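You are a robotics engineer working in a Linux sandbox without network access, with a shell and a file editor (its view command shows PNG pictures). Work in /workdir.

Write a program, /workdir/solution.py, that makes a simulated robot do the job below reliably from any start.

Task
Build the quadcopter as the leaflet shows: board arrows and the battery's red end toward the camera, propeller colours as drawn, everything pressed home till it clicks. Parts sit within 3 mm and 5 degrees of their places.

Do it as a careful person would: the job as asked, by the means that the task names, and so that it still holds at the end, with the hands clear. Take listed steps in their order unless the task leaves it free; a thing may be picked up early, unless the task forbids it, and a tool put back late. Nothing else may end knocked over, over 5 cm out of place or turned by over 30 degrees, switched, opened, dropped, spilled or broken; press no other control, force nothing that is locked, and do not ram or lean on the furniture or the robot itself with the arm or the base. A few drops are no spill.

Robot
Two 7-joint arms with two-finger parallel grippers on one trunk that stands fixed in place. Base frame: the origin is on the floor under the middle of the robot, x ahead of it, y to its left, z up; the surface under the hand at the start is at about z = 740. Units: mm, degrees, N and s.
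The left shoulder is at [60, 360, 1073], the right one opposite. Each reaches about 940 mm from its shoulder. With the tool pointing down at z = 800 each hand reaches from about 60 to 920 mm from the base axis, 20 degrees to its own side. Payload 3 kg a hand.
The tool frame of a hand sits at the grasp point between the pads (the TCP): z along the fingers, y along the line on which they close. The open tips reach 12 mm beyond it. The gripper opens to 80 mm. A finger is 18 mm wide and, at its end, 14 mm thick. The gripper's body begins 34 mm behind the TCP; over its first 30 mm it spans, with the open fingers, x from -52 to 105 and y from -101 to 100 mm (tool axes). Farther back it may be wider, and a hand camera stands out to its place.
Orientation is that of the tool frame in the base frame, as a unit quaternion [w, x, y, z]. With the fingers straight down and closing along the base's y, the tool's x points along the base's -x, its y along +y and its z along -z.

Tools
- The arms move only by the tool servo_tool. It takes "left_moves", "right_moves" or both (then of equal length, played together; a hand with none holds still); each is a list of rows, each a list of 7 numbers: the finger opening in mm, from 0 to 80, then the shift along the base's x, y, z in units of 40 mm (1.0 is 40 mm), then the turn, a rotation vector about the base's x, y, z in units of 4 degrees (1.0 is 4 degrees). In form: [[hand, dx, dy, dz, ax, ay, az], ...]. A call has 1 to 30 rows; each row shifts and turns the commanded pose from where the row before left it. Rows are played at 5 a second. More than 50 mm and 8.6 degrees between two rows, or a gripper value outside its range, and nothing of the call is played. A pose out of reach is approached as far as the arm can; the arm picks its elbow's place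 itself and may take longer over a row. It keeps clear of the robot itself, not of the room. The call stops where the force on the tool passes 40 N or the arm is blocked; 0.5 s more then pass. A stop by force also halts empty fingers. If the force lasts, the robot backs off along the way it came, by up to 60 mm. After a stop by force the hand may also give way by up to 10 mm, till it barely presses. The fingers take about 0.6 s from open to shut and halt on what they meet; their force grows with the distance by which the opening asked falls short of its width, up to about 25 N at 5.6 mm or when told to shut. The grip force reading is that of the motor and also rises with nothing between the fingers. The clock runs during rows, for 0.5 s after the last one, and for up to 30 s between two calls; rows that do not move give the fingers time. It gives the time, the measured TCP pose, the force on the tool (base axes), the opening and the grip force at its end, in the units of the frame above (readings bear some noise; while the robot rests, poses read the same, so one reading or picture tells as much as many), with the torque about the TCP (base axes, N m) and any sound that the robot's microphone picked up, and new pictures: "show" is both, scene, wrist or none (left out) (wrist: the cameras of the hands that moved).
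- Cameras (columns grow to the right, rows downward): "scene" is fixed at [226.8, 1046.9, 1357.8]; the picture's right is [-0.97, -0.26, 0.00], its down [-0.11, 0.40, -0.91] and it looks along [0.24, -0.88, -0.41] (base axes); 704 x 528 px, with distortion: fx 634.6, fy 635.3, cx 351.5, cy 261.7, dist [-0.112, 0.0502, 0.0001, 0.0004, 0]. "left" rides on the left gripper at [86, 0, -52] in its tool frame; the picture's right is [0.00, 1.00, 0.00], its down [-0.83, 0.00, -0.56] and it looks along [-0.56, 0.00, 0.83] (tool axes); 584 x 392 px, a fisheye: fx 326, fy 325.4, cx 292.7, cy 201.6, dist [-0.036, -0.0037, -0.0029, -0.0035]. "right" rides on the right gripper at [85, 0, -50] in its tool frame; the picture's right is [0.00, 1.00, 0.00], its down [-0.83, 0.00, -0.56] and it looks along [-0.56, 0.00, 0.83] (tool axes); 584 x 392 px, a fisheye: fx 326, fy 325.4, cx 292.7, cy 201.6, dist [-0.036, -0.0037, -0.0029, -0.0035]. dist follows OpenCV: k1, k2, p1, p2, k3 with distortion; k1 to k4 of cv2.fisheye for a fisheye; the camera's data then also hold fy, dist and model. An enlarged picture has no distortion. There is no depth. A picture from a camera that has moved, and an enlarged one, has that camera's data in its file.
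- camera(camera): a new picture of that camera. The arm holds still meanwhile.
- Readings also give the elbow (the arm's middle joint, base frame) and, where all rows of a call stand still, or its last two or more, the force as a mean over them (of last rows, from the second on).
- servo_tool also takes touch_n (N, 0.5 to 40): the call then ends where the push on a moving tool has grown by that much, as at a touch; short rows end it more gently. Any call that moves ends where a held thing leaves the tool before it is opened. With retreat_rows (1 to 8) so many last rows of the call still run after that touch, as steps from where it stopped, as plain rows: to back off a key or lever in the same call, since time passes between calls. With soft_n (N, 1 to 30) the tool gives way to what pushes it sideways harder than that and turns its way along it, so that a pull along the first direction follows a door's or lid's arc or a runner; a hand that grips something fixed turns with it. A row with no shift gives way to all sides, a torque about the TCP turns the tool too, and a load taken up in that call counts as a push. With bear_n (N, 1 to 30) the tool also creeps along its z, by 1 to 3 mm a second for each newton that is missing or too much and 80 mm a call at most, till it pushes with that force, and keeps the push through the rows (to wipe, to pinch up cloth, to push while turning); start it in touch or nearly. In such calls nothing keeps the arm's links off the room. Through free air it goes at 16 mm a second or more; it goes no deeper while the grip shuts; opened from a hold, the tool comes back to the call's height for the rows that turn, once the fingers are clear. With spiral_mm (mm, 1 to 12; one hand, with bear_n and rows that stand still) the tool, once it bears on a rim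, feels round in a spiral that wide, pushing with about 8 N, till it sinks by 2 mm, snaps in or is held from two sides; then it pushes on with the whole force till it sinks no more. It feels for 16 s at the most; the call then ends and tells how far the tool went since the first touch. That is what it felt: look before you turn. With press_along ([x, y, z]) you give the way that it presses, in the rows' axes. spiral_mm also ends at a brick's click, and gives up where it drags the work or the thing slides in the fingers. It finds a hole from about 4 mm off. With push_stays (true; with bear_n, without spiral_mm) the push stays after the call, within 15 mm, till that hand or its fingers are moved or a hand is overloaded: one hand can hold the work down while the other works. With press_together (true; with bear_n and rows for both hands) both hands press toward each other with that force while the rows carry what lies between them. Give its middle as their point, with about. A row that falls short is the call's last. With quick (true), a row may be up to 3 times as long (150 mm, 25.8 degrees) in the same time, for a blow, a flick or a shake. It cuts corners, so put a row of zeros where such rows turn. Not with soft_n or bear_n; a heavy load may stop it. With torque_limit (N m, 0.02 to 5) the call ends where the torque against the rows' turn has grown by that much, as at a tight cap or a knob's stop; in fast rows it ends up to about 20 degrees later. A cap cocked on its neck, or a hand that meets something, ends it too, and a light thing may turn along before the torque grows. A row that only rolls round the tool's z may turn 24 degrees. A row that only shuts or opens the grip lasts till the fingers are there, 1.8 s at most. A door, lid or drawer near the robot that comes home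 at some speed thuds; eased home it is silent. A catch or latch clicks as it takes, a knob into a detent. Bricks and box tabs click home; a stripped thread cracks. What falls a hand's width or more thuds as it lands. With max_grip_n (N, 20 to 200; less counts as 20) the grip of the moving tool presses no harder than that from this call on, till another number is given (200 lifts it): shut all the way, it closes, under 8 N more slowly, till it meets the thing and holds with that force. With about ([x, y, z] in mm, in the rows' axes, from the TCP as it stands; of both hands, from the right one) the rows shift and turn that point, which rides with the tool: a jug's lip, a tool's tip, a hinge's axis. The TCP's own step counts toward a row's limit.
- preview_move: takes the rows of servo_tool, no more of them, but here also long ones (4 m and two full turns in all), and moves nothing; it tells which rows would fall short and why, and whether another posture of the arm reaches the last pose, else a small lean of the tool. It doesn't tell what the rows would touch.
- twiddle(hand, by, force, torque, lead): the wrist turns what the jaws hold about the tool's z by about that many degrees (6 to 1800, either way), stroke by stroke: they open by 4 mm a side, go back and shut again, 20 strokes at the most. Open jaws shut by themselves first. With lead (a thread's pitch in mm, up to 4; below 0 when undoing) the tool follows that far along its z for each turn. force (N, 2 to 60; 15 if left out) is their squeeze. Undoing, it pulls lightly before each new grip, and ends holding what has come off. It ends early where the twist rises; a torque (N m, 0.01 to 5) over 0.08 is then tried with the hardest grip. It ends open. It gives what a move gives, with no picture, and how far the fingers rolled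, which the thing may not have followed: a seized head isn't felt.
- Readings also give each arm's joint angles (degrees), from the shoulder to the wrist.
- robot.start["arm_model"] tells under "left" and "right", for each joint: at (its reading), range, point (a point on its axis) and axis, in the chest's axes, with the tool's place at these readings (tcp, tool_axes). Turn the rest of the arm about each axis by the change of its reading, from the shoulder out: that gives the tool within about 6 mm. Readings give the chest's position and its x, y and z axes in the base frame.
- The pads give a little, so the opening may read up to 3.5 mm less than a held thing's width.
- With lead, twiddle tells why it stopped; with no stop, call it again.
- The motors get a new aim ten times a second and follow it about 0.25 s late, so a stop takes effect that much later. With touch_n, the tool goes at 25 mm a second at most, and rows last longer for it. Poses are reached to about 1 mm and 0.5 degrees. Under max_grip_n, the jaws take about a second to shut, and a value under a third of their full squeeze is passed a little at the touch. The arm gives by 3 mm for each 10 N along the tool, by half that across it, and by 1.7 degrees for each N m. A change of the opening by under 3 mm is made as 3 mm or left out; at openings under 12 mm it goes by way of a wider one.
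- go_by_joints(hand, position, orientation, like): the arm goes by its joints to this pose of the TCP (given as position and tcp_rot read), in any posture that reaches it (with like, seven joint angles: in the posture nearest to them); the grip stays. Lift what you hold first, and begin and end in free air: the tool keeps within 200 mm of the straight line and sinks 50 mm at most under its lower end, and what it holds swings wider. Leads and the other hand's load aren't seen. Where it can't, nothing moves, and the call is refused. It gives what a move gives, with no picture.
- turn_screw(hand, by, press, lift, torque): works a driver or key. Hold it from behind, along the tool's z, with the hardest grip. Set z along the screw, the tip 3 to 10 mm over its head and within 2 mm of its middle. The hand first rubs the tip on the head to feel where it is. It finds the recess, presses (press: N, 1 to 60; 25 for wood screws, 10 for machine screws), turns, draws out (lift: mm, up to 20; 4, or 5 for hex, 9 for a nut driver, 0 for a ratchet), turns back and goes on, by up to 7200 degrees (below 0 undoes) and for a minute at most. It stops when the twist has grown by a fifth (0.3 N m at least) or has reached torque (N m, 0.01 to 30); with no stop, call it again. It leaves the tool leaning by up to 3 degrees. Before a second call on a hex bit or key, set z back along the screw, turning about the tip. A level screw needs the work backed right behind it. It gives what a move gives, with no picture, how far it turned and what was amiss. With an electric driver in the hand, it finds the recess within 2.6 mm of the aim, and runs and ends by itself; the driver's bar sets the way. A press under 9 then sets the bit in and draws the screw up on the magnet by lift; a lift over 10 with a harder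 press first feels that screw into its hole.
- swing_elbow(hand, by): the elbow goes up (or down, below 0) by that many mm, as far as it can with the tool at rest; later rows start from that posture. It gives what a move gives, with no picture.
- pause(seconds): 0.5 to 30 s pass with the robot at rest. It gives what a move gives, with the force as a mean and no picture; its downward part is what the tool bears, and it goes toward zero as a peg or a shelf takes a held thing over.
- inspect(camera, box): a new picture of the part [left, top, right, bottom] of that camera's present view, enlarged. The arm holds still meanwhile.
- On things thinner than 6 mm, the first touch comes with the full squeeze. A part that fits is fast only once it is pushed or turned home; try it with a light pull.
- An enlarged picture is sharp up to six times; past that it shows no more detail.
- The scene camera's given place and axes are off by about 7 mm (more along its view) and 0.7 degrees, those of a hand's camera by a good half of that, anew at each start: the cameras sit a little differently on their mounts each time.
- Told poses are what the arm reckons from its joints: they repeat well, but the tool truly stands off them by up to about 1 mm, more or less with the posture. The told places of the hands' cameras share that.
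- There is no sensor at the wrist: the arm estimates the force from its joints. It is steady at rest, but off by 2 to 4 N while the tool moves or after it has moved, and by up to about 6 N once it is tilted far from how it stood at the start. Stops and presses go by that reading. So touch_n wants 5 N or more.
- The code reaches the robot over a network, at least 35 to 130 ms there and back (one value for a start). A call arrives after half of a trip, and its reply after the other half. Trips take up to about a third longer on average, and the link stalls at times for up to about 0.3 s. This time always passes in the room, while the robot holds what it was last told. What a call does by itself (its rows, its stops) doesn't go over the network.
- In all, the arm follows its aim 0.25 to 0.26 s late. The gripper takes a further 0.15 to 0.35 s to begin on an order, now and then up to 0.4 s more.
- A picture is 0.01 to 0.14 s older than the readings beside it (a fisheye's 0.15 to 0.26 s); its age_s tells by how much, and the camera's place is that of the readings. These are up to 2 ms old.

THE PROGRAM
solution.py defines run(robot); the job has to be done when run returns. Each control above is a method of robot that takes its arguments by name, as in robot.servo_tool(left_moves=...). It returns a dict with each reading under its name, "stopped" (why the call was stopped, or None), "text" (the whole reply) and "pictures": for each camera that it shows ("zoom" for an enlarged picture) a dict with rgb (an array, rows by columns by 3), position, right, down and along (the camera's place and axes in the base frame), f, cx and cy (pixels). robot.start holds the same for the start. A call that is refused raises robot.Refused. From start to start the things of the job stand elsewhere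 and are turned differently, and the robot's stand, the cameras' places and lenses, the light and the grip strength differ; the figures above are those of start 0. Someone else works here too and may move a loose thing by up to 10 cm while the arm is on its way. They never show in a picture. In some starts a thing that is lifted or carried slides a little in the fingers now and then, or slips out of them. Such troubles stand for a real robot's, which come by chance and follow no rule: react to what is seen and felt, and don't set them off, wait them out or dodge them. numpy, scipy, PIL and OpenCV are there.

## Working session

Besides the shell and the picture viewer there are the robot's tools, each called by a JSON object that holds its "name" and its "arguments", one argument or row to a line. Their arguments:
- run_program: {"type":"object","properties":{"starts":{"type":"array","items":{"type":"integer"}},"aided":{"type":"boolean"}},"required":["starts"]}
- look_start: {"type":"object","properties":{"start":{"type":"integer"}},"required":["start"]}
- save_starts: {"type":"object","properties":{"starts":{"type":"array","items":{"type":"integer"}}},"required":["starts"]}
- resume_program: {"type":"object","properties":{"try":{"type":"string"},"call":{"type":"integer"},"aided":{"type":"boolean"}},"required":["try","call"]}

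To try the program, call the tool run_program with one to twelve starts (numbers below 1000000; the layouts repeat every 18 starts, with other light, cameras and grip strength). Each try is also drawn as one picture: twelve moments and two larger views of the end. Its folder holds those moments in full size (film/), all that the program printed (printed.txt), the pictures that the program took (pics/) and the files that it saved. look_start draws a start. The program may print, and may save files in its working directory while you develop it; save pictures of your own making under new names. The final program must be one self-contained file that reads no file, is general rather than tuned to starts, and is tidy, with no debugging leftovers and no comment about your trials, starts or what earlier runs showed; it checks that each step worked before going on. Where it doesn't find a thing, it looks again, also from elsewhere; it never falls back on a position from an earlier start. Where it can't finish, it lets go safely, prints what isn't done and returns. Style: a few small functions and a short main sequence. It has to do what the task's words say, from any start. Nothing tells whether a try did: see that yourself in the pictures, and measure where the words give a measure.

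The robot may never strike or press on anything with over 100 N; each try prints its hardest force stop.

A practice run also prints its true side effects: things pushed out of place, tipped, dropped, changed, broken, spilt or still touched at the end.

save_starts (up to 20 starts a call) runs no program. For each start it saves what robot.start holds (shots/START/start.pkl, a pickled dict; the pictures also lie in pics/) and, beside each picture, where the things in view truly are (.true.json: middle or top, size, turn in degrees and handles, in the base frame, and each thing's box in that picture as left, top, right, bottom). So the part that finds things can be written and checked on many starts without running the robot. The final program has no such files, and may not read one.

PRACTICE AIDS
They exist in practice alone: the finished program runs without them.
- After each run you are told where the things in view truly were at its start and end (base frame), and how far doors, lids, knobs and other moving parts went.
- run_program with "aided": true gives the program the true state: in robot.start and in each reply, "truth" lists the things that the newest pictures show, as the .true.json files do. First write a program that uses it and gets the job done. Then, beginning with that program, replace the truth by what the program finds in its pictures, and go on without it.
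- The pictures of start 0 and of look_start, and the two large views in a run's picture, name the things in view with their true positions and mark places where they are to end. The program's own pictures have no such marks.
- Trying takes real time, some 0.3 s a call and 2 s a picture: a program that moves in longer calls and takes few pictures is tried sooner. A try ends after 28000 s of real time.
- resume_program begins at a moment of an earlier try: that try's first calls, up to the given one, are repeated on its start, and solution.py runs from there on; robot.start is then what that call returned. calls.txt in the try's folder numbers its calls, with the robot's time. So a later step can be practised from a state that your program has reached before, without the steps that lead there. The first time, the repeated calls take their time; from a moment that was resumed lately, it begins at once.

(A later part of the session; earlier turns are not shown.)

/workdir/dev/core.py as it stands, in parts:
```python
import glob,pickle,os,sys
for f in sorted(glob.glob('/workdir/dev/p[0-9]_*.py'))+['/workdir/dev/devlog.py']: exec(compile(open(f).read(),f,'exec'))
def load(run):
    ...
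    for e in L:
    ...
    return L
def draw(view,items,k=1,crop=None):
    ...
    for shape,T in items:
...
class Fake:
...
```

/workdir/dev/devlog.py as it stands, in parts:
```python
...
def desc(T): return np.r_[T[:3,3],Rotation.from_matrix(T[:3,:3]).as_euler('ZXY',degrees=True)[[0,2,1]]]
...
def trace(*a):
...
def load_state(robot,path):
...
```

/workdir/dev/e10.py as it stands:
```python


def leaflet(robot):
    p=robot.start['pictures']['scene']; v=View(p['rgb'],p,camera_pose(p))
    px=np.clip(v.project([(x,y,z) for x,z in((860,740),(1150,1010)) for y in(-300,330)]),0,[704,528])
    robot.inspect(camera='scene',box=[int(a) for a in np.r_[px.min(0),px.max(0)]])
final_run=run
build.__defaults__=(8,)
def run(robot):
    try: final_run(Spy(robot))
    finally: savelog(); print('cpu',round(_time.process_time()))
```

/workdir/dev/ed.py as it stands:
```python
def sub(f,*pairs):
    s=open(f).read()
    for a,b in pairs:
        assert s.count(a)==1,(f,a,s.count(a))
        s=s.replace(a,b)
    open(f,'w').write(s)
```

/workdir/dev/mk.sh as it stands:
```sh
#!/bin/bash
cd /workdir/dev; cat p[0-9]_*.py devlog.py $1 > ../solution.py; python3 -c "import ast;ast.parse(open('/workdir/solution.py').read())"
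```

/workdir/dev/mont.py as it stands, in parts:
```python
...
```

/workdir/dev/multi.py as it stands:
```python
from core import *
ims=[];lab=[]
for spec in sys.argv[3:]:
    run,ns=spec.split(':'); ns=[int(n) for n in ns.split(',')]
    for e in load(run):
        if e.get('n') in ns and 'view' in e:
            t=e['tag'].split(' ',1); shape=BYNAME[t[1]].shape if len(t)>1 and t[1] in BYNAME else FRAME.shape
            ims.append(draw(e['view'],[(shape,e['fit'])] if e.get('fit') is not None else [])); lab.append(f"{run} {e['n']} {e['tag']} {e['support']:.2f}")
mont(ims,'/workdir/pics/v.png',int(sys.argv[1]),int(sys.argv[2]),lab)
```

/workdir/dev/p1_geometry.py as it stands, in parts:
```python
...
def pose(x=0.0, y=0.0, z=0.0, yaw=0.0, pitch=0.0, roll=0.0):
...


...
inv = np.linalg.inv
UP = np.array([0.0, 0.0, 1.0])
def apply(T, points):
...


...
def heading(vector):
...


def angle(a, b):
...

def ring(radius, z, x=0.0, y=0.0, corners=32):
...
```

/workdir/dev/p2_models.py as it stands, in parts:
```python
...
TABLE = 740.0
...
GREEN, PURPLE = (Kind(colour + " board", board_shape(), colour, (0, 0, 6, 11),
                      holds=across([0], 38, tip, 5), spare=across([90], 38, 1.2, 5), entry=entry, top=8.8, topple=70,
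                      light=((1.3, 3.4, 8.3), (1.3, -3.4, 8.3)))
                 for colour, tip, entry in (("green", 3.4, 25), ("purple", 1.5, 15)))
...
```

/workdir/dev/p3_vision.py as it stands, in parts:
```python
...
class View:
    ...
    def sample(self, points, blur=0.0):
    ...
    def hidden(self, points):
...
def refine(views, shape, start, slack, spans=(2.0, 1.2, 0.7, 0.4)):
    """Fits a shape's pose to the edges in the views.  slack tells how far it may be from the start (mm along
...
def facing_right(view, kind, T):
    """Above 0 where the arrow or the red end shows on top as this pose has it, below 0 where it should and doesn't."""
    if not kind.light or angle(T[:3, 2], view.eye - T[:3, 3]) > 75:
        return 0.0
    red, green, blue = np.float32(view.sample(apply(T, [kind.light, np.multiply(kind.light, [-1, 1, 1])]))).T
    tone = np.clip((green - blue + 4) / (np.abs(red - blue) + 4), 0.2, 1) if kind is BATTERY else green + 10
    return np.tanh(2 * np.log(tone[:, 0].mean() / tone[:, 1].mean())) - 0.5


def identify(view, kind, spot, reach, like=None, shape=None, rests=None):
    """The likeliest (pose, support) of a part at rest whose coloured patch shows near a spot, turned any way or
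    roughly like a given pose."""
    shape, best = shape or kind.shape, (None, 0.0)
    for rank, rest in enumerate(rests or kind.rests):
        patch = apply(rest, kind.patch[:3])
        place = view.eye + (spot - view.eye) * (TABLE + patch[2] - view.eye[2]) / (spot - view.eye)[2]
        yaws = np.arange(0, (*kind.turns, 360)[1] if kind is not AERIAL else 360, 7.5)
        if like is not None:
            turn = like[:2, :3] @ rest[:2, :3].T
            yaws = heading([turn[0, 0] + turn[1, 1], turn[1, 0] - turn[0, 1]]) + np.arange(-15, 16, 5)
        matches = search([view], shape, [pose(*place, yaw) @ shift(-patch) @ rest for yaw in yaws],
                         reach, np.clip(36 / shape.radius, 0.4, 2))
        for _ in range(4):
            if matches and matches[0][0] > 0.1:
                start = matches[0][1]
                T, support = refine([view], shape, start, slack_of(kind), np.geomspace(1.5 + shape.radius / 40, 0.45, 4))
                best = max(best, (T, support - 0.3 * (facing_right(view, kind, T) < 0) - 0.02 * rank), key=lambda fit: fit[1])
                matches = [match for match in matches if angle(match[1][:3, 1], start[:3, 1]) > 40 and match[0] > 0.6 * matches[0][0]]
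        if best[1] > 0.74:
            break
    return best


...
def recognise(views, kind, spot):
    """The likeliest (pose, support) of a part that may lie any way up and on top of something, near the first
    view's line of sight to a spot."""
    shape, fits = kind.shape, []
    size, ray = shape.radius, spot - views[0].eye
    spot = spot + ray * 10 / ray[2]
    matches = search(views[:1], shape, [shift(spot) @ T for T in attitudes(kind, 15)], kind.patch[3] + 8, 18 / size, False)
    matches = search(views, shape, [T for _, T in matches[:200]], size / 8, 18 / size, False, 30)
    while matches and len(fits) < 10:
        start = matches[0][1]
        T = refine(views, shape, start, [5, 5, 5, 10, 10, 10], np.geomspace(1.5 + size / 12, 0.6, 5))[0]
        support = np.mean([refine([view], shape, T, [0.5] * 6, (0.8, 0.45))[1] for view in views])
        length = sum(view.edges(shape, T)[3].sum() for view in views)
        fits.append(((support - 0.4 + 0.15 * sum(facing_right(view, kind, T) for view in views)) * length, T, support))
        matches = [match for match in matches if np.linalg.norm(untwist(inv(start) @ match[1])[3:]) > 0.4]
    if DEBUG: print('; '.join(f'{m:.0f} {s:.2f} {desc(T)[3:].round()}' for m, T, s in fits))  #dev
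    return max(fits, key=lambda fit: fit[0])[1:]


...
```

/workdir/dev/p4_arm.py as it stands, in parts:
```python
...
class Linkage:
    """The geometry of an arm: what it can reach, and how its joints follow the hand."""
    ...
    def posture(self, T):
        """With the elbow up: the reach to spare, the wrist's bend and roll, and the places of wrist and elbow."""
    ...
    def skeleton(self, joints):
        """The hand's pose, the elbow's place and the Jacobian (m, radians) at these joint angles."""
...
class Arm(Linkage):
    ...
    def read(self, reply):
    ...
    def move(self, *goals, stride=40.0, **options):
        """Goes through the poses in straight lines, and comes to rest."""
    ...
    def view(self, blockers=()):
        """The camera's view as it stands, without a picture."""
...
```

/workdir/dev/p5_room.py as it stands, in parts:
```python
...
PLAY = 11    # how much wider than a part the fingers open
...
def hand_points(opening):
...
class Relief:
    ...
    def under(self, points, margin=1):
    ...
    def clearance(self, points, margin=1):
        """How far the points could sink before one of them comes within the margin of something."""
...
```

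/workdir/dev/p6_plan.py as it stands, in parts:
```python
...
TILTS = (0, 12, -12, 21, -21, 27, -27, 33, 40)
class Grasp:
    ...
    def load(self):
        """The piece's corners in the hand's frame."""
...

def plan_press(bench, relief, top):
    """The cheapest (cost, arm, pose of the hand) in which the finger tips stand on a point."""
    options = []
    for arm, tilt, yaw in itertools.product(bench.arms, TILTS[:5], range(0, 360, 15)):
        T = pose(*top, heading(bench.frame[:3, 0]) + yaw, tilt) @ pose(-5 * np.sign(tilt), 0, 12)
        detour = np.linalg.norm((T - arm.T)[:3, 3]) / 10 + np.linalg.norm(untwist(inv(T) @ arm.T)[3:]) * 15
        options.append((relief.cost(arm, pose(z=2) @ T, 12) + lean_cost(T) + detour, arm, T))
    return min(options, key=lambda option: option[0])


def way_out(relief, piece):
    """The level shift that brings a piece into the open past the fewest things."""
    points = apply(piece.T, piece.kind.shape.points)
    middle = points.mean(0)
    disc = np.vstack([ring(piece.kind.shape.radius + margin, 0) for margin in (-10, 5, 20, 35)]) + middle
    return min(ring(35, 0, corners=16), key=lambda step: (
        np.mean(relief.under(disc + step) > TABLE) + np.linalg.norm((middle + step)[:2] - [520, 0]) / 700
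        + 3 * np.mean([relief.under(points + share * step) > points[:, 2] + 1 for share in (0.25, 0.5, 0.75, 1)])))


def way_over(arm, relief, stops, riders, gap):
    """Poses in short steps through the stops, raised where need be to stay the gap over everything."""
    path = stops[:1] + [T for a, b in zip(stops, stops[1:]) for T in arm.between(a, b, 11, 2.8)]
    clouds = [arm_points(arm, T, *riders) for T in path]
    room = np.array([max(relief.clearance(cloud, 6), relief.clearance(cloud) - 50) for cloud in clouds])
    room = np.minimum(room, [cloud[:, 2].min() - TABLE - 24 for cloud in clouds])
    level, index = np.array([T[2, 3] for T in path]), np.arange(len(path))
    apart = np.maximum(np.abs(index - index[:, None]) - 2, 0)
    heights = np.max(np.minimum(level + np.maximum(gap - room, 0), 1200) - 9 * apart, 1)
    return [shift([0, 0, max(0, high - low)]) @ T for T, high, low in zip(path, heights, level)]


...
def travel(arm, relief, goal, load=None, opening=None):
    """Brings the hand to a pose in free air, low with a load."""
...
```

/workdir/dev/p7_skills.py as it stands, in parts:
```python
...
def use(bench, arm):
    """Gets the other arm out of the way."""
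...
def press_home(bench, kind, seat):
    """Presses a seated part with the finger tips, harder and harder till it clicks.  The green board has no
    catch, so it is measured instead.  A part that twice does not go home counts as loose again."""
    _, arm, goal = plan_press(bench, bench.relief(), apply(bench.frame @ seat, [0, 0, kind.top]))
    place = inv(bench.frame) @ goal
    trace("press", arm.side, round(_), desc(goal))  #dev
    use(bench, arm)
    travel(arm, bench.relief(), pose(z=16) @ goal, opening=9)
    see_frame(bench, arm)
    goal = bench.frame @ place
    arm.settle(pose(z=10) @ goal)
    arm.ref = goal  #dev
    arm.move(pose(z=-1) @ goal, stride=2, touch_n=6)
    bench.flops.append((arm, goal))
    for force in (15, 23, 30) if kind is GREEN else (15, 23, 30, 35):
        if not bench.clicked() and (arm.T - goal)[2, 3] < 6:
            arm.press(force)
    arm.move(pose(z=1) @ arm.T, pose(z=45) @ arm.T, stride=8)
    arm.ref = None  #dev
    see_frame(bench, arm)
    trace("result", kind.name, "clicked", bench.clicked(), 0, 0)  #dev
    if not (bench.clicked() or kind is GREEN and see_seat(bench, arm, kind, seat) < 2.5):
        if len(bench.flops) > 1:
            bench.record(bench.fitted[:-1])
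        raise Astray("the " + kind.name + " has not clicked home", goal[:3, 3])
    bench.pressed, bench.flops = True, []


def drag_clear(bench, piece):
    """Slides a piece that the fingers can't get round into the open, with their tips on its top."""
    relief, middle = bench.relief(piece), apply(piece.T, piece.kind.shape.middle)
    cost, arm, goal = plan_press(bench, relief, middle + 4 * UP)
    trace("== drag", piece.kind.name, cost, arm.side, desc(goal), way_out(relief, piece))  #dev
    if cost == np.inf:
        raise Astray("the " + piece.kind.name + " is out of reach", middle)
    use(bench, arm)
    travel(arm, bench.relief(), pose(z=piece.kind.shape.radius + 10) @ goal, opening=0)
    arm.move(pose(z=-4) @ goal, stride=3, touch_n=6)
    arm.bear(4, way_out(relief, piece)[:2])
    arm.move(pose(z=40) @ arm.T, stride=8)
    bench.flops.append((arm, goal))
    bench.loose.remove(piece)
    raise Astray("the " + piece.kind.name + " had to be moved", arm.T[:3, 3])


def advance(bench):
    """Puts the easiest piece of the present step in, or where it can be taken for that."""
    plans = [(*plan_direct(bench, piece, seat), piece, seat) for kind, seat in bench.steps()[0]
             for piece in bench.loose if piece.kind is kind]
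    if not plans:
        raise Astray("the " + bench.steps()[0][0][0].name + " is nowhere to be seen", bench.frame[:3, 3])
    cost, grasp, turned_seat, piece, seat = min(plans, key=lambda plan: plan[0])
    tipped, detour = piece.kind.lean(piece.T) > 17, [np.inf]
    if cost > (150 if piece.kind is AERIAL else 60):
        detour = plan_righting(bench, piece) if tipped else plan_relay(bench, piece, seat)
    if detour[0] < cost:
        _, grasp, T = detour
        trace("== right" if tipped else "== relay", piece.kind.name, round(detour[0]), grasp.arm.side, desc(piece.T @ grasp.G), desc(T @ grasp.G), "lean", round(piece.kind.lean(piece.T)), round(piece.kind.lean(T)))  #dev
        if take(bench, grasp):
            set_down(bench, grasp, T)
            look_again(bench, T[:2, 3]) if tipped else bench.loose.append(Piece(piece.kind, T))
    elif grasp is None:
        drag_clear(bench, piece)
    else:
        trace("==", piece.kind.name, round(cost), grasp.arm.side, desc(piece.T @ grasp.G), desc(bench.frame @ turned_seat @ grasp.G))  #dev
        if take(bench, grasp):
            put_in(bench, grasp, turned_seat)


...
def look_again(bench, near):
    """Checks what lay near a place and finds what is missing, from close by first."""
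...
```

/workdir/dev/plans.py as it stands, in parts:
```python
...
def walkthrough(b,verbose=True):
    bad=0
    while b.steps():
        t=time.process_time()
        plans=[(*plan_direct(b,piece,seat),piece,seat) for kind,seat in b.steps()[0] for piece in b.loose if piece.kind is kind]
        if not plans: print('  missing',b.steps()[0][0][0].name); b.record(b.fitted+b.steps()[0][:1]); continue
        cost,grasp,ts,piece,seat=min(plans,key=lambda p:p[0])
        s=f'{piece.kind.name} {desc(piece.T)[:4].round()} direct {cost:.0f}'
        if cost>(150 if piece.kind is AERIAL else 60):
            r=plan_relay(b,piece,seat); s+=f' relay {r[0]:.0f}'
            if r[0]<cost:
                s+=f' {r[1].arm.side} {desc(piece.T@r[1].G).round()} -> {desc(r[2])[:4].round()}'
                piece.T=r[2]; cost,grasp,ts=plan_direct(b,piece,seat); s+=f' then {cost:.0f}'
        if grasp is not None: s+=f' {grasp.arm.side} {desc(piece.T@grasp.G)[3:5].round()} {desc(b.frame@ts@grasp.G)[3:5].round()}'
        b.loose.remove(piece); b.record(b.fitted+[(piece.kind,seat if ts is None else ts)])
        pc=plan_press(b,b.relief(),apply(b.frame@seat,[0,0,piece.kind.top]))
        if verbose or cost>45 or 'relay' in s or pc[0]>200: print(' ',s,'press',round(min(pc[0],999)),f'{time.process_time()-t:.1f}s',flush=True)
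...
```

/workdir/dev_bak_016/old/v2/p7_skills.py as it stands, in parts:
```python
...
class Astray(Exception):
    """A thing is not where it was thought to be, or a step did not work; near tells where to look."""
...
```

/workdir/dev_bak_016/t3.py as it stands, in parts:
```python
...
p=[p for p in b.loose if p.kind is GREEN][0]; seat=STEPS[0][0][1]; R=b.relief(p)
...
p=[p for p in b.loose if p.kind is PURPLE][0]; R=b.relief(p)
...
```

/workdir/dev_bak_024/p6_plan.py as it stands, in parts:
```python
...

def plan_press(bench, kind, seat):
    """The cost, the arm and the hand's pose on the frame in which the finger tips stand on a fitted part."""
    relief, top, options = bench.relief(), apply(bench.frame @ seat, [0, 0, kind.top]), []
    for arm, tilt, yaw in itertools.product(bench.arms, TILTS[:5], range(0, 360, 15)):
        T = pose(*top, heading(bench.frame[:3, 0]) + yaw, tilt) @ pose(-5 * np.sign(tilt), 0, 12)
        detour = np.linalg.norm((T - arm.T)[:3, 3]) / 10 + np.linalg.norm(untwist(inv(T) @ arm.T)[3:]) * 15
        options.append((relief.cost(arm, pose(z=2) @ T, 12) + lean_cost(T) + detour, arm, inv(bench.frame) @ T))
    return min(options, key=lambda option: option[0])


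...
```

```bash
cd /workdir/dev; cat > det.sh <<'EOF'
#!/bin/bash
# det.sh RUN a b : detailed but short trace
awk -F'[][ ]+' -v a=$2 -v b=$3 '$2>=a && $2<=b' /workdir/runs/$1*/trace.txt | grep -vE "^\[[ 0-9]+s\] +[lr] \{\} d .* \[\]$" | sed -E 's/\[.stopped in row [0-9]+ \([a-z ]*\): (.{0,38}).*/\1/; s/miss \[[^]]*\]//; s/(\.[0-9])[0-9]/\1/g; s/  +/ /g; s/\[ /[/g; s/ [0-9]+s\]/]/; s/ \[\]$//' | cut -c1-140
EOF
chmod +x det.sh; ./det.sh 026 0 999
```

```text
[87] == drag green board 17.44405857920462 right [684.6 -11.6 772.9 115.4 0. 0. ] [-32.3 13.3 0. ]
[89] r {'touch_n': 6} d F [0.8 -0.6 0.2] w 0.0 the force on the tool changed by as mu
[90] r {'bear_n': 4} d F [-0.4 0.5 -0.5] w 0.0
[91] TROUBLE the green board had to be moved [652.5 0.2]
[94] piece motor 0.8 [-0.2 -0.2 -0.0 -0.0 0. -0.0]
[95] frame 0.8 [-2.2 -0.0 0.0 0.4 -0.0 -0.0]
[97] spot green board 0.5 [679.4 -7.8 751.9 60.4 -0.0 -0.0]
[101] odd green board 0.6 [685.9 -10.0 750.2 48.8 -11.0 -31.0]
[101] odd green board 0.6 [685.9 -10.0 750.2 48.8 -11.0 -31.0]
[101] odd green board 0.6 [685.9 -10.0 750.2 48.8 -11.0 -31.0]
[105] spot green board 0.6 [682.4 -8.4 739.9 50.5 -0.0 0.0]
[108] spot green board 0.4 [686.6 -9.0 739.9 52.9 0. -0.0]
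[113] spot green board 0.4 [681.6 -14.5 739.9 36.7 -0.0 0. ]
[117] spot green board 0.5 [683.1 -7.2 740. 54.2 -0. -0.0]
[121] odd green board 0.9 [684.3 -10.2 752.3 47.9 -6.1 -35.3]
[121] odd green board 0.9 [684.3 -10.2 752.3 47.9 -6.1 -35.3]
[121] odd green board 0.9 [684.3 -10.2 752.3 47.9 -6.1 -35.3]
[121] == right green board 22 left [677.7 -5.8 759.3 -38.5 -0. 5.0] [380. 150. 754.1 -150. 24. 0. ] lean 36 12
[122] walk right 13 10 2 [562.3 -231.0 1033.3 53.6 -2.3 0.0] [-89.4 13.3 105.6 128.5 -13.9 54.1 -29.1] [-106.1 6.6 121.1 128.8 -5.2 52.9 -35
[123] swing right [-106.1 6.6 121.1 128.8 -5.2 52.9 -35.5] [-99.5 8.1 114.7 128.7 -7.2 53.2 -34.2] [0.1 -0.2 -0.5]
[126] piece green board 0.9 [1.0 -0.3 -0.6 -0.0 0.0 0. ]
[133] took 37.4 38.0
[135] load green board 0.8 [-0.9 0.3 0.5 0.3 0.3 0.2 ]
[136] l {'touch_n': 6} d F [0.5 -1.6 1.8] w 37.4 the force on the tool passed its limit
[140] piece battery 0.9 [0.1 -0.1 -0.0 -0.1 0. 0. ]
[142] spot green board 0.8 [380.4 148.0 739.8 -59.7 0.0 -0.0]
[142] == green board 27 right [380.7 147.4 756.8 120.2 -12. 0.0] [663.6 -84.8 773.2 175.8 -11.9 -0. ]
[143] walk right 0 23 1 [430.0 -379.9 1130.3 -0.0 -0.0 0. ] [-133.4 45.8 140.6 140.8 -27.6 78.9 22.7] [-139.4 42.7 144.8 141.3 -23.6 76.8 18
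[144] swing right [-139.4 42.7 144.8 141.3 -23.6 76.8 18.9] [-134.6 45.2 141.5 141. -26.8 78.5 22. ] [-0.4 0.1 -0.1]
[144] walk right 0 23 1 [429.7 -379.7 1130.8 -0.2 -0.1 0. ] [-134.6 45.2 141.5 141. -26.8 78.5 22. ] [-140.9 42.1 145.9 141.4 -22.7 76.4 18.
[145] swing right [-140.9 42.1 145.9 141.4 -22.7 76.4 18.2] [-135.8 44.5 142.3 141.1 -26. 78. 21.2] [-0.1 0.1 -0.1]
[147] piece green board 0.0 [10.4 -10.8 0.1 13.5 -0.0 -0. ]
[147] TROUBLE the green board has moved [380.4 148.0]
[150] piece battery 0.9 [0.3 1.0 -0.2 0.2 -0.0 -0.0]
[152] spot green board 0.8 [331.0 66.8 740.0 -63.7 -0. 0. ]
[152] == green board 25 right [330.8 67.3 757.0 116.2 12. -0. ] [662.4 -84.7 773.2 175.8 12.0 -0. ]
[152] walk right 0 16 1 [328.8 132.0 945.3 17.7 8.0 0.0] [-55.2 -38.4 107.4 115.6 45.7 67.6 12.3] [-58.0 -33.1 111.9 116.3 40.2 64.0 15.5]
[153] swing right [-58.0 -33.1 111.9 116.3 40.2 64.0 15.5] [-57.3 -34.2 110.9 116.3 41.4 64.8 14.8] [-0.0 -0.4 -0.1 ]
[155] piece green board 0.9 [-0.4 -0.0 -0.2 -0.0 -0.0 -0.0]
[162] took 36.9 38.0
[164] load green board 0.8 [-0.0 1.1 0.3 0.1 0.0 0.0]
[165] frame 0.8 [-0.5 0.1 -0.3 -0.0 0.0 -0.1]
[167] load green board 0.8 [-0. 0.0 -0.0 -0.0 -0.0 0.0]
[168] frame 0.8 [0.1 0.0 -0.2 -0.0 0.0 -0.0]
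[170] r {'touch_n': 6} d [0.4 0.0 0.4] F [-0.2 0.3 0.7] w 36.9
[171] frame 0.8 [0.2 -1.0 0.2 0.0 0.0 -0.0]
[174] frame 0.8 [0.1 -0.3 0.1 -0.0 -0.0 -0. ]
[175] seat green board 0.9 [-0.1 0.0 -0.4 -0.1 0.1 -0.0]
[175] press right 23 [662.9 -85.9 776.8 175.7 0. 0. ]
[177] frame 0.8 [-0.1 -0.4 -1.1 0.0 -0.0 -0.0]
[181] r {'touch_n': 6} d [0.5 0.0 1.3 ] F [-2.5 -0.2 1.5] w 9.6 the force on the tool changed by as mu
[182] r {'bear_n': 15} d [0.5 0.1 1.2 ] F [-3.5 -0.9 16.2] w 9.9
[183] r {'bear_n': 23} d [0.5 0.0 1.2 ] F [-2.3 1.1 24.3] w 9.9
[184] r {'bear_n': 30} d [0.4 0.0 1.2 ] F [-3.5 0.5 33.5] w 9.9
[185] r {} d [0.9 -0.2 1.3 ] F [-1.9 -2.4 0.4] w 9.6 the force on the tool passed its limit
[186] frame 0.8 [-0.1 0.8 0.6 0.0 -0.1 0.0]
[186] result green board clicked False 0 0
[187] seat green board 0.8 [-0.3 -0.5 0.0 -0.0 0.1 0.0]
[187] TROUBLE the green board has not clicked home [662.7 -86.3]
[189] walk right 12 15 1 [645.0 -94.2 865.7 119.9 3.2 -0.0] [-109.7 -45.7 129. 104.2 41. 50.8 -118.9] [-114.8 -41.6 135.4 104.9 34.0 48.0 -1
[190] swing right [-114.8 -41.6 135.4 104.9 34.0 48.0 -115.3] [-113.5 -42.7 133.8 104.6 35.6 48.6 -116.2] [0.3 -0.1 0. ]
[191] walk right 10 8 1 [626.1 -102.4 914.7 64.1 5.9 -0.0] [-102.6 -44.6 119. 104.4 39.4 62. -62.9] [-107.0 -39.7 125.3 104.9 32.7 59.1 -59.
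[192] swing right [-107.0 -39.7 125.3 104.9 32.7 59.1 -59.3] [-105.6 -41.1 123.4 104.8 34.8 59.8 -60.6] [0.1 0.4 0.1]
[194] frame 0.8 [0.1 -0.4 0.1 0.0 0.1 0.1]
[195] press right 40 [662.8 -85.9 776.4 -4.1 0. 0. ]
[195] walk right 3 10 1 [612.9 -108.2 945.1 24.3 7.9 0.0] [-101.8 -41.9 115.9 103.7 39. 69.8 -24.3] [-106.3 -36.6 122.7 104.2 32.4 66.8 -20.
[196] swing right [-106.3 -36.6 122.7 104.2 32.4 66.8 -20.6] [-104.8 -38.2 120.6 104.1 34.5 67.5 -21.8] [0.0 -0.3 -0.2]
[198] frame 0.7 [-0.0 0.0 0.1 -0.0 -0.0 0.0]
[200] r {'touch_n': 6} d [0.2 0.2 0.5] F [0.5 -0.7 1.9] w 9.6
[201] r {'bear_n': 15} d [0.2 0.2 0.5] F [-1.3 -1.4 16.2] w 9.6
[202] r {'bear_n': 23} d [0.2 0.2 0.4] F [1.6 1.2 22.8] w 9.6
[203] r {'bear_n': 30} d [0.1 0.1 0.4] F [1.6 1.3 30.2] w 9.6
[205] frame 0.8 [0.0 -0.1 -0.1 -0.0 0.0 -0.0]
[205] result green board clicked False 0 0
[206] seat green board 0.9 [-0.1 -0.0 0.0 0.0 -0.0 -0.0]
[207] walk right 2 18 1 [662.8 -85.4 857.3 -4.3 -0.1 0. ] [-109.6 -53.2 124.6 97.9 51.1 57.7 0.4] [-114.0 -48.5 131.1 98.6 44.2 53.9 3.4]
[208] swing right [-114.0 -48.5 131.1 98.6 44.2 53.9 3.4] [-112.3 -50.3 128.6 98.3 46.8 55.4 2.3] [0.2 -0.2 0. ]
```

```bash
cd /workdir/dev; for r in /workdir/runs/02[0456]*; do echo $(basename $r) $(grep -c "walk" $r/trace.txt) $(grep -c UNSAFE $r/trace.txt); done | tr '\n' ';'; echo; python3 multi.py 4 330 026_start3:101,187; grep -E "^\[ 8[89]|^\[ 9[01]" /workdir/runs/026_start3/trace.txt | cut -c1-150; sed -n 1,6p /workdir/runs/026_start3/calls.txt | cut -c1-200; python3 -c "
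from core import *
a=Linkage(Fake(1).start if os.path.exists('/workdir/shots/1') else Fake(32).start,'right'); print(a.range.T)
for q in ([-89.4,13.3,105.6,128.5,-13.9,54.1,-29.1],[-133.4,45.8,140.6,140.8,-27.6,78.9,22.7],[-109.6,-53.2,124.6,97.9,51.1,57.7,0.4]):
    T,e,_=a.skeleton(np.array(q)); print(desc(T),e,a.posture(T)[4])
"
```

```text
020_start10 1 0;020_start12 7 0;020_start14 0 0;020_start3 1 0;024_start18 2 0;024_start22 0 0;024_start23 1 0;024_start24 5 0;024_start27 0 0;025_start3 2 0;026_start3 8 0;
[ 89   141s]     r {'touch_n': 6} d  miss [-1.   -0.39 14.29] F [ 0.8 -0.6  0.2] w 0.0 ["stopped in row 12 (right hand): the force on the tool changed
[ 90   146s]     r {'bear_n': 4} d  miss [ -0.18   1.05 -21.09] F [-0.4  0.5 -0.5] w 0.0 []
[ 91   148s] TROUBLE the green board had to be moved [652.5   0.2]
1 2.4 s servo_tool
2 4.5 s servo_tool
3 8.4 s servo_tool
4 8.4 s camera
5 8.7 s inspect
6 14.0 s servo_tool
[[-164.  -99. -164.    6. -164.  -33. -209.]
 [ 164.   99.  164.  174.  164.  179.  119.]]
[ 562.23 -230.82 1033.83   53.58   -2.39    0.17] [ 139.95 -410.33 1385.59] [ 121.68 -344.65 1393.31]
[ 430.5  -380.31 1130.9    -0.22   -0.12    0.06] [ -27.12 -528.31 1338.92] [ -47.55 -354.04 1381.28]
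[662.66 -85.27 857.26  -4.42  -0.11  -0.04] [ 218.21 -118.03 1224.83] [ 286.41 -256.71 1284.45]
```

View /workdir/pics/v.png

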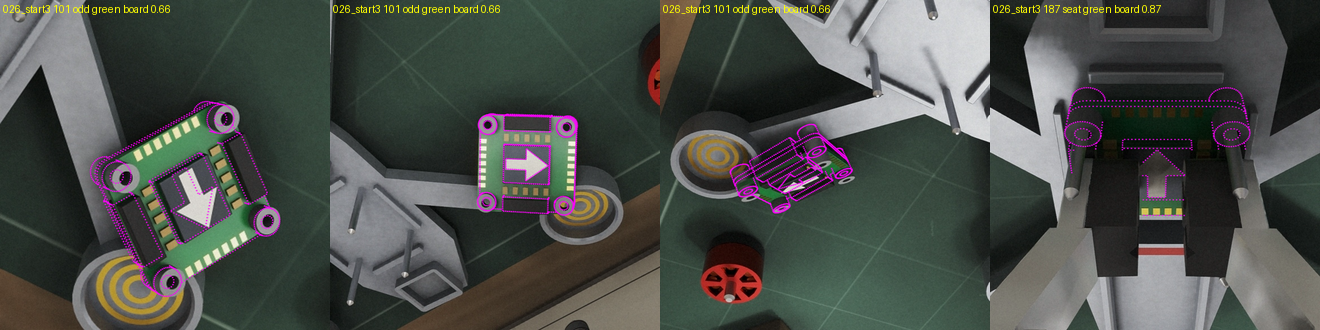

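```bash
cd /workdir/dev; cat > /tmp/a.py <<'EOF'
import sys,re; sys.path.insert(0,'/workdir/dev')
from ed import sub
s=open('p6_plan.py').read(); a=s.index('def way_out('); b=s.index('def way_over(')
s=s[:a]+'''def plan_nudge(bench, piece):
    """The cheapest (cost, arm, start, end) of a level push with shut fingers that brings a piece into the open."""
    relief, points, options = bench.relief(piece), apply(piece.T, piece.kind.shape.points), [(np.inf, None, None, None)]
    middle = apply(piece.T, piece.kind.shape.middle)
    disc = np.vstack([ring(piece.kind.shape.radius + margin, 0) for margin in (-10, 5, 20, 35)]) + middle
    for way in ring(1, 0, corners=16):
        crowd = (100 * np.mean(relief.under(disc + 30 * way) > TABLE) + np.linalg.norm((middle + 30 * way)[:2] - [520, 0]) / 4
                 + 400 * np.mean([relief.under(points + step * way) > points[:, 2] + 1 for step in (6, 14, 22, 30)]))
        band = points[np.abs((points - middle) @ np.cross(UP, way)) < 9]
        start = middle + (np.min((band - middle) @ way) - 22) * way
        for yaw, tilt in itertools.product(range(0, 360, 90), TILTS[:7]):
            path = [pose(*(start + step * way)[:2], points[:, 2].min() + 14, heading(way) + yaw, tilt) for step in (0, 14, 28, 42)]
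            rise = max(0, 1.5 - min(relief.clearance(apply(T, hand_points(PLAY))) for T in path))
            bite, ends = np.ptp(points[:, 2]) - rise - 2, [pose(z=rise) @ T for T in path[::3]]
            options += [(crowd + sum(relief.cost(arm, T, 0) for T in ends) / 2 - 5 * min(bite, 10), arm, *ends)
                        for arm in bench.arms if bite > 3.5]
    return min(options, key=lambda option: option[0])


'''+s[b:]
open('p6_plan.py','w').write(s)
sub('p6_plan.py',('''def plan_press(bench, relief, top):
    """The cheapest (cost, arm, pose of the hand) in which the finger tips stand on a point."""
    options = []
''','''def plan_press(bench, kind, seat):
    """The cheapest (cost, arm, pose of the hand) in which the finger tips stand on a fitted part."""
    relief, top, options = bench.relief(), apply(bench.frame @ seat, [0, 0, kind.top]), []
'''))
s=open('p7_skills.py').read(); a=s.index('def drag_clear('); b=s.index('def advance(')
s=s[:a]+'''def nudge(bench, piece):
    """Pushes a piece that the fingers can't get round into the open."""
    cost, arm, start, end = plan_nudge(bench, piece)
    trace("== nudge", piece.kind.name, cost, arm and (arm.side, desc(start), desc(end)))  #dev
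    if cost == np.inf:
        raise Astray("the " + piece.kind.name + " is out of reach", piece.T[:3, 3])
    use(bench, arm)
    travel(arm, bench.relief(), pose(z=35) @ start, opening=0)
    bench.flops.append((arm, start))
    bench.loose.remove(piece)
    arm.move(start, stride=3, touch_n=8)
    arm.move(end @ inv(start) @ arm.aim, stride=3, touch_n=10)
    arm.move(pose(*(start - end)[:2, 3] / 10, 40) @ arm.aim, stride=8)
    look_again(bench, end[:2, 3])


'''+s[b:]
open('p7_skills.py','w').write(s)
sub('p7_skills.py',('drag_clear(bench, piece)','nudge(bench, piece)'),
('plan_press(bench, bench.relief(), apply(bench.frame @ seat, [0, 0, kind.top]))','plan_press(bench, kind, seat)'),
('''    arm.move(pose(z=1) @ arm.T, pose(z=45) @ arm.T, stride=8)
''','''    arm.move(pose(z=1) @ arm.T, stride=6)
    arm.move(pose(z=45) @ arm.T, stride=12)
'''))
sub('plans.py',('plan_press(b,b.relief(),apply(b.frame@seat,[0,0,piece.kind.top]))','plan_press(b,piece.kind,seat)'))
sub('p3_vision.py',('''    if not kind.light or angle(T[:3, 2], view.eye - T[:3, 3]) > 75:
        return 0.0
    red, green, blue = np.float32(view.sample(apply(T, [kind.light, np.multiply(kind.light, [-1, 1, 1])]))).T
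''','''    if not kind.light or angle(T[:3, 2], view.eye - T[:3, 3]) > 75:
        return 0.0
    marks = apply(T, [kind.light, np.multiply(kind.light, [-1, 1, 1])])
    if view.hidden(np.vstack(marks)).any():
        return 0.0
    red, green, blue = np.float32(view.sample(marks)).T
'''))
EOF
python3 /tmp/a.py; cat > t6.py <<'EOF'
from core import *
import time
b=load_state(None,'/workdir/runs/025_start3/state_87.pkl'); p=[p for p in b.loose if p.kind is GREEN][0]
t=time.time(); c,a,S,E=plan_nudge(b,p); print(c,a.side,desc(S),desc(E),time.time()-t)
L=[e for e in load('026_start3') if e['n']==101]; views=[e['view'] for e in L]; T=L[0]['fit']; shape=GREEN.shape
for i in range(3):
    T=refine(views, shape, T, [5, 5, 5, 10, 10, 10], np.geomspace(1.5 + shape.radius / 12, 0.6, 5))[0]
    print(desc(T),[round(refine([view], shape, T, [0.5] * 6, (0.8, 0.45))[1],2) for view in views])
import core; core.DEBUG=True
recognise(views,GREEN,L[0]['spot']); print([e['side'] for e in L],[e['view'].eye for e in L])
EOF
python3 t6.py; cat t3.py
```

```text
3.5327157924376706 left [725.27 -28.5  775.71 -22.5    0.     0.  ] [686.47 -12.43 775.71 -22.5    0.     0.  ] 1.327895164489746
[684.55 -10.18 751.86  48.53  -5.75 -32.61] [np.float64(0.91), np.float64(0.85), np.float64(0.7)]
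[684.24 -10.24 752.63  48.04  -6.01 -35.45] [np.float64(0.9), np.float64(0.93), np.float64(0.93)]
[684.24 -10.24 752.63  48.05  -6.01 -35.46] [np.float64(0.91), np.float64(0.93), np.float64(0.93)]
471 0.69 [ 48.   0. -35.]; -412 0.66 [-132.   -1.   34.]; -55 0.60 [-38. -39.   5.]; -463 0.63 [-131.   13.   30.]; 575 0.67 [ 49. -11. -31.]; 267 0.69 [141.  37.  -5.]; -98 0.56 [144.  44.  -8.]; -293 0.53 [-31. -32.  14.]; 261 0.50 [55. -4. -8.]; 530 0.89 [-132. -174.   35.]
['right', 'right', 'right'] [array([ 540.27,  -71.  , 1010.09]), array([552.81,  84.52, 946.16]), array([ 739.6 , -163.28,  946.96])]
import core
from core import *
import time
core.DEBUG=True
ims=[];lab=[]
for run,kind,near,lo,hi in [('024_start18',CANOPY,(637,-78),205,270),('024_start24',BLUE,(396,-34),487,548),('024_start27',CAMERA,None,236,272)]:
    L=[e for e in load(run) if lo<=e['n']<=hi and e['tag'].split(' ',1)[-1]==kind.name and e['tag'][:4] in('spot','piec')]
    if near is None: near=L[-1]['fit'][:2,3]
    P=np.r_[near,755]
    L=[e for e in L if e['view'].inside(e['view'].project(P),60)]
    print(run,[(e['n'],desc(e['T'])[:3].round().tolist()) for e in L])
    first=[e for e in L if 'spot' in e and np.hypot(*(e['spot'][:2]-near))<30][0]
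    oth=sorted(L,key=lambda e:-angle(e['view'].eye-P,first['view'].eye-P))
    es=[first]+[e for e in oth if e is not first][:2]
    t=time.process_time(); T,s=recognise([e['view'] for e in es],kind,first['spot']); print(desc(T),s,time.process_time()-t)
    for e in es: ims.append(draw(e['view'],[(kind.shape,T)])); lab.append(f"{run} {e['n']} {s:.2f}")
mont(ims,'/workdir/pics/v.png',3,450,lab)
```

```bash
cd /workdir/dev; cat > /tmp/a.py <<'EOF'
import sys,re; sys.path.insert(0,'/workdir/dev')
from ed import sub
sub('p3_vision.py',('''        start = matches[0][1]
        T = refine(views, shape, start, [5, 5, 5, 10, 10, 10], np.geomspace(1.5 + size / 12, 0.6, 5))[0]
''','''        start = T = matches[0][1]
        for _ in range(3):
            T = refine(views, shape, T, [5, 5, 5, 10, 10, 10], np.geomspace(1.5 + size / 12, 0.6, 4))[0]
'''),('while matches and len(fits) < 10:','while matches and len(fits) < 14:'))
EOF
python3 /tmp/a.py; python3 t3.py 2>&1 | grep -v "^024" | cut -c1-330; ./mk.sh e10.py
```

```text
74 0.47 [149. -57.  20.]; 205 0.52 [-99.  48.  17.]; 91 0.47 [-18.  59.   0.]; 144 0.46 [162.   7.  -1.]; 951 0.80 [-109.   -1.    8.]; 39 0.44 [156. 127.  11.]; 0 0.40 [-19.   1.   0.]; 257 0.51 [-113.  -62.   16.]; 954 0.80 [71.  1. -8.]; -34 0.38 [ -16. -101.   15.]; 43 0.42 [-119.  -23.   10.]; 47 0.42 [161.  32.  -1.]; 196 
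[639.04 -77.65 760.47  71.3    1.44  -7.81] 0.8003362644310285 15.317355813999999
386 0.87 [ 149. -180.   -1.]; 387 0.87 [-31. 180.   1.]; 388 0.87 [-31. 180.   1.]; 8 0.41 [150. 173.  25.]; 3 0.40 [142.   2.  37.]; 21 0.43 [147.  -9.  15.]; 62 0.47 [-32.   2.   1.]; -49 0.34 [ 150. -176.   62.]; 49 0.46 [148.  -2.  -1.]; 48 0.46 [ -31. -174.   23.]; 8 0.41 [ 143. -176.   39.]; -32 0.36 [160. 164.  30.]; -1 0
[396.29 -36.13 749.64 -30.62 179.75   0.72] 0.8704470024957707 10.386416594
99 0.86 [-168.  179.   -1.]; 38 0.57 [-132.  153.   79.]; 17 0.47 [-76. -91.   8.]; 98 0.86 [-168.  179.   -1.]; 24 0.51 [144. 135. -83.]; 32 0.53 [-35. -79. -54.]; 21 0.50 [140. 131. -83.]; 9 0.44 [116. 163. -22.]; 25 0.53 [-77.  90.   7.]; 69 0.71 [12.  0.  2.]; 10 0.44 [-141. -151.  -24.]; 9 0.44 [-142. -153.  -25.]; 55 0.66 
[ 707.34 -291.53  763.51 -168.09  179.43   -1.28] 0.861421135895323 14.457605194999996
```

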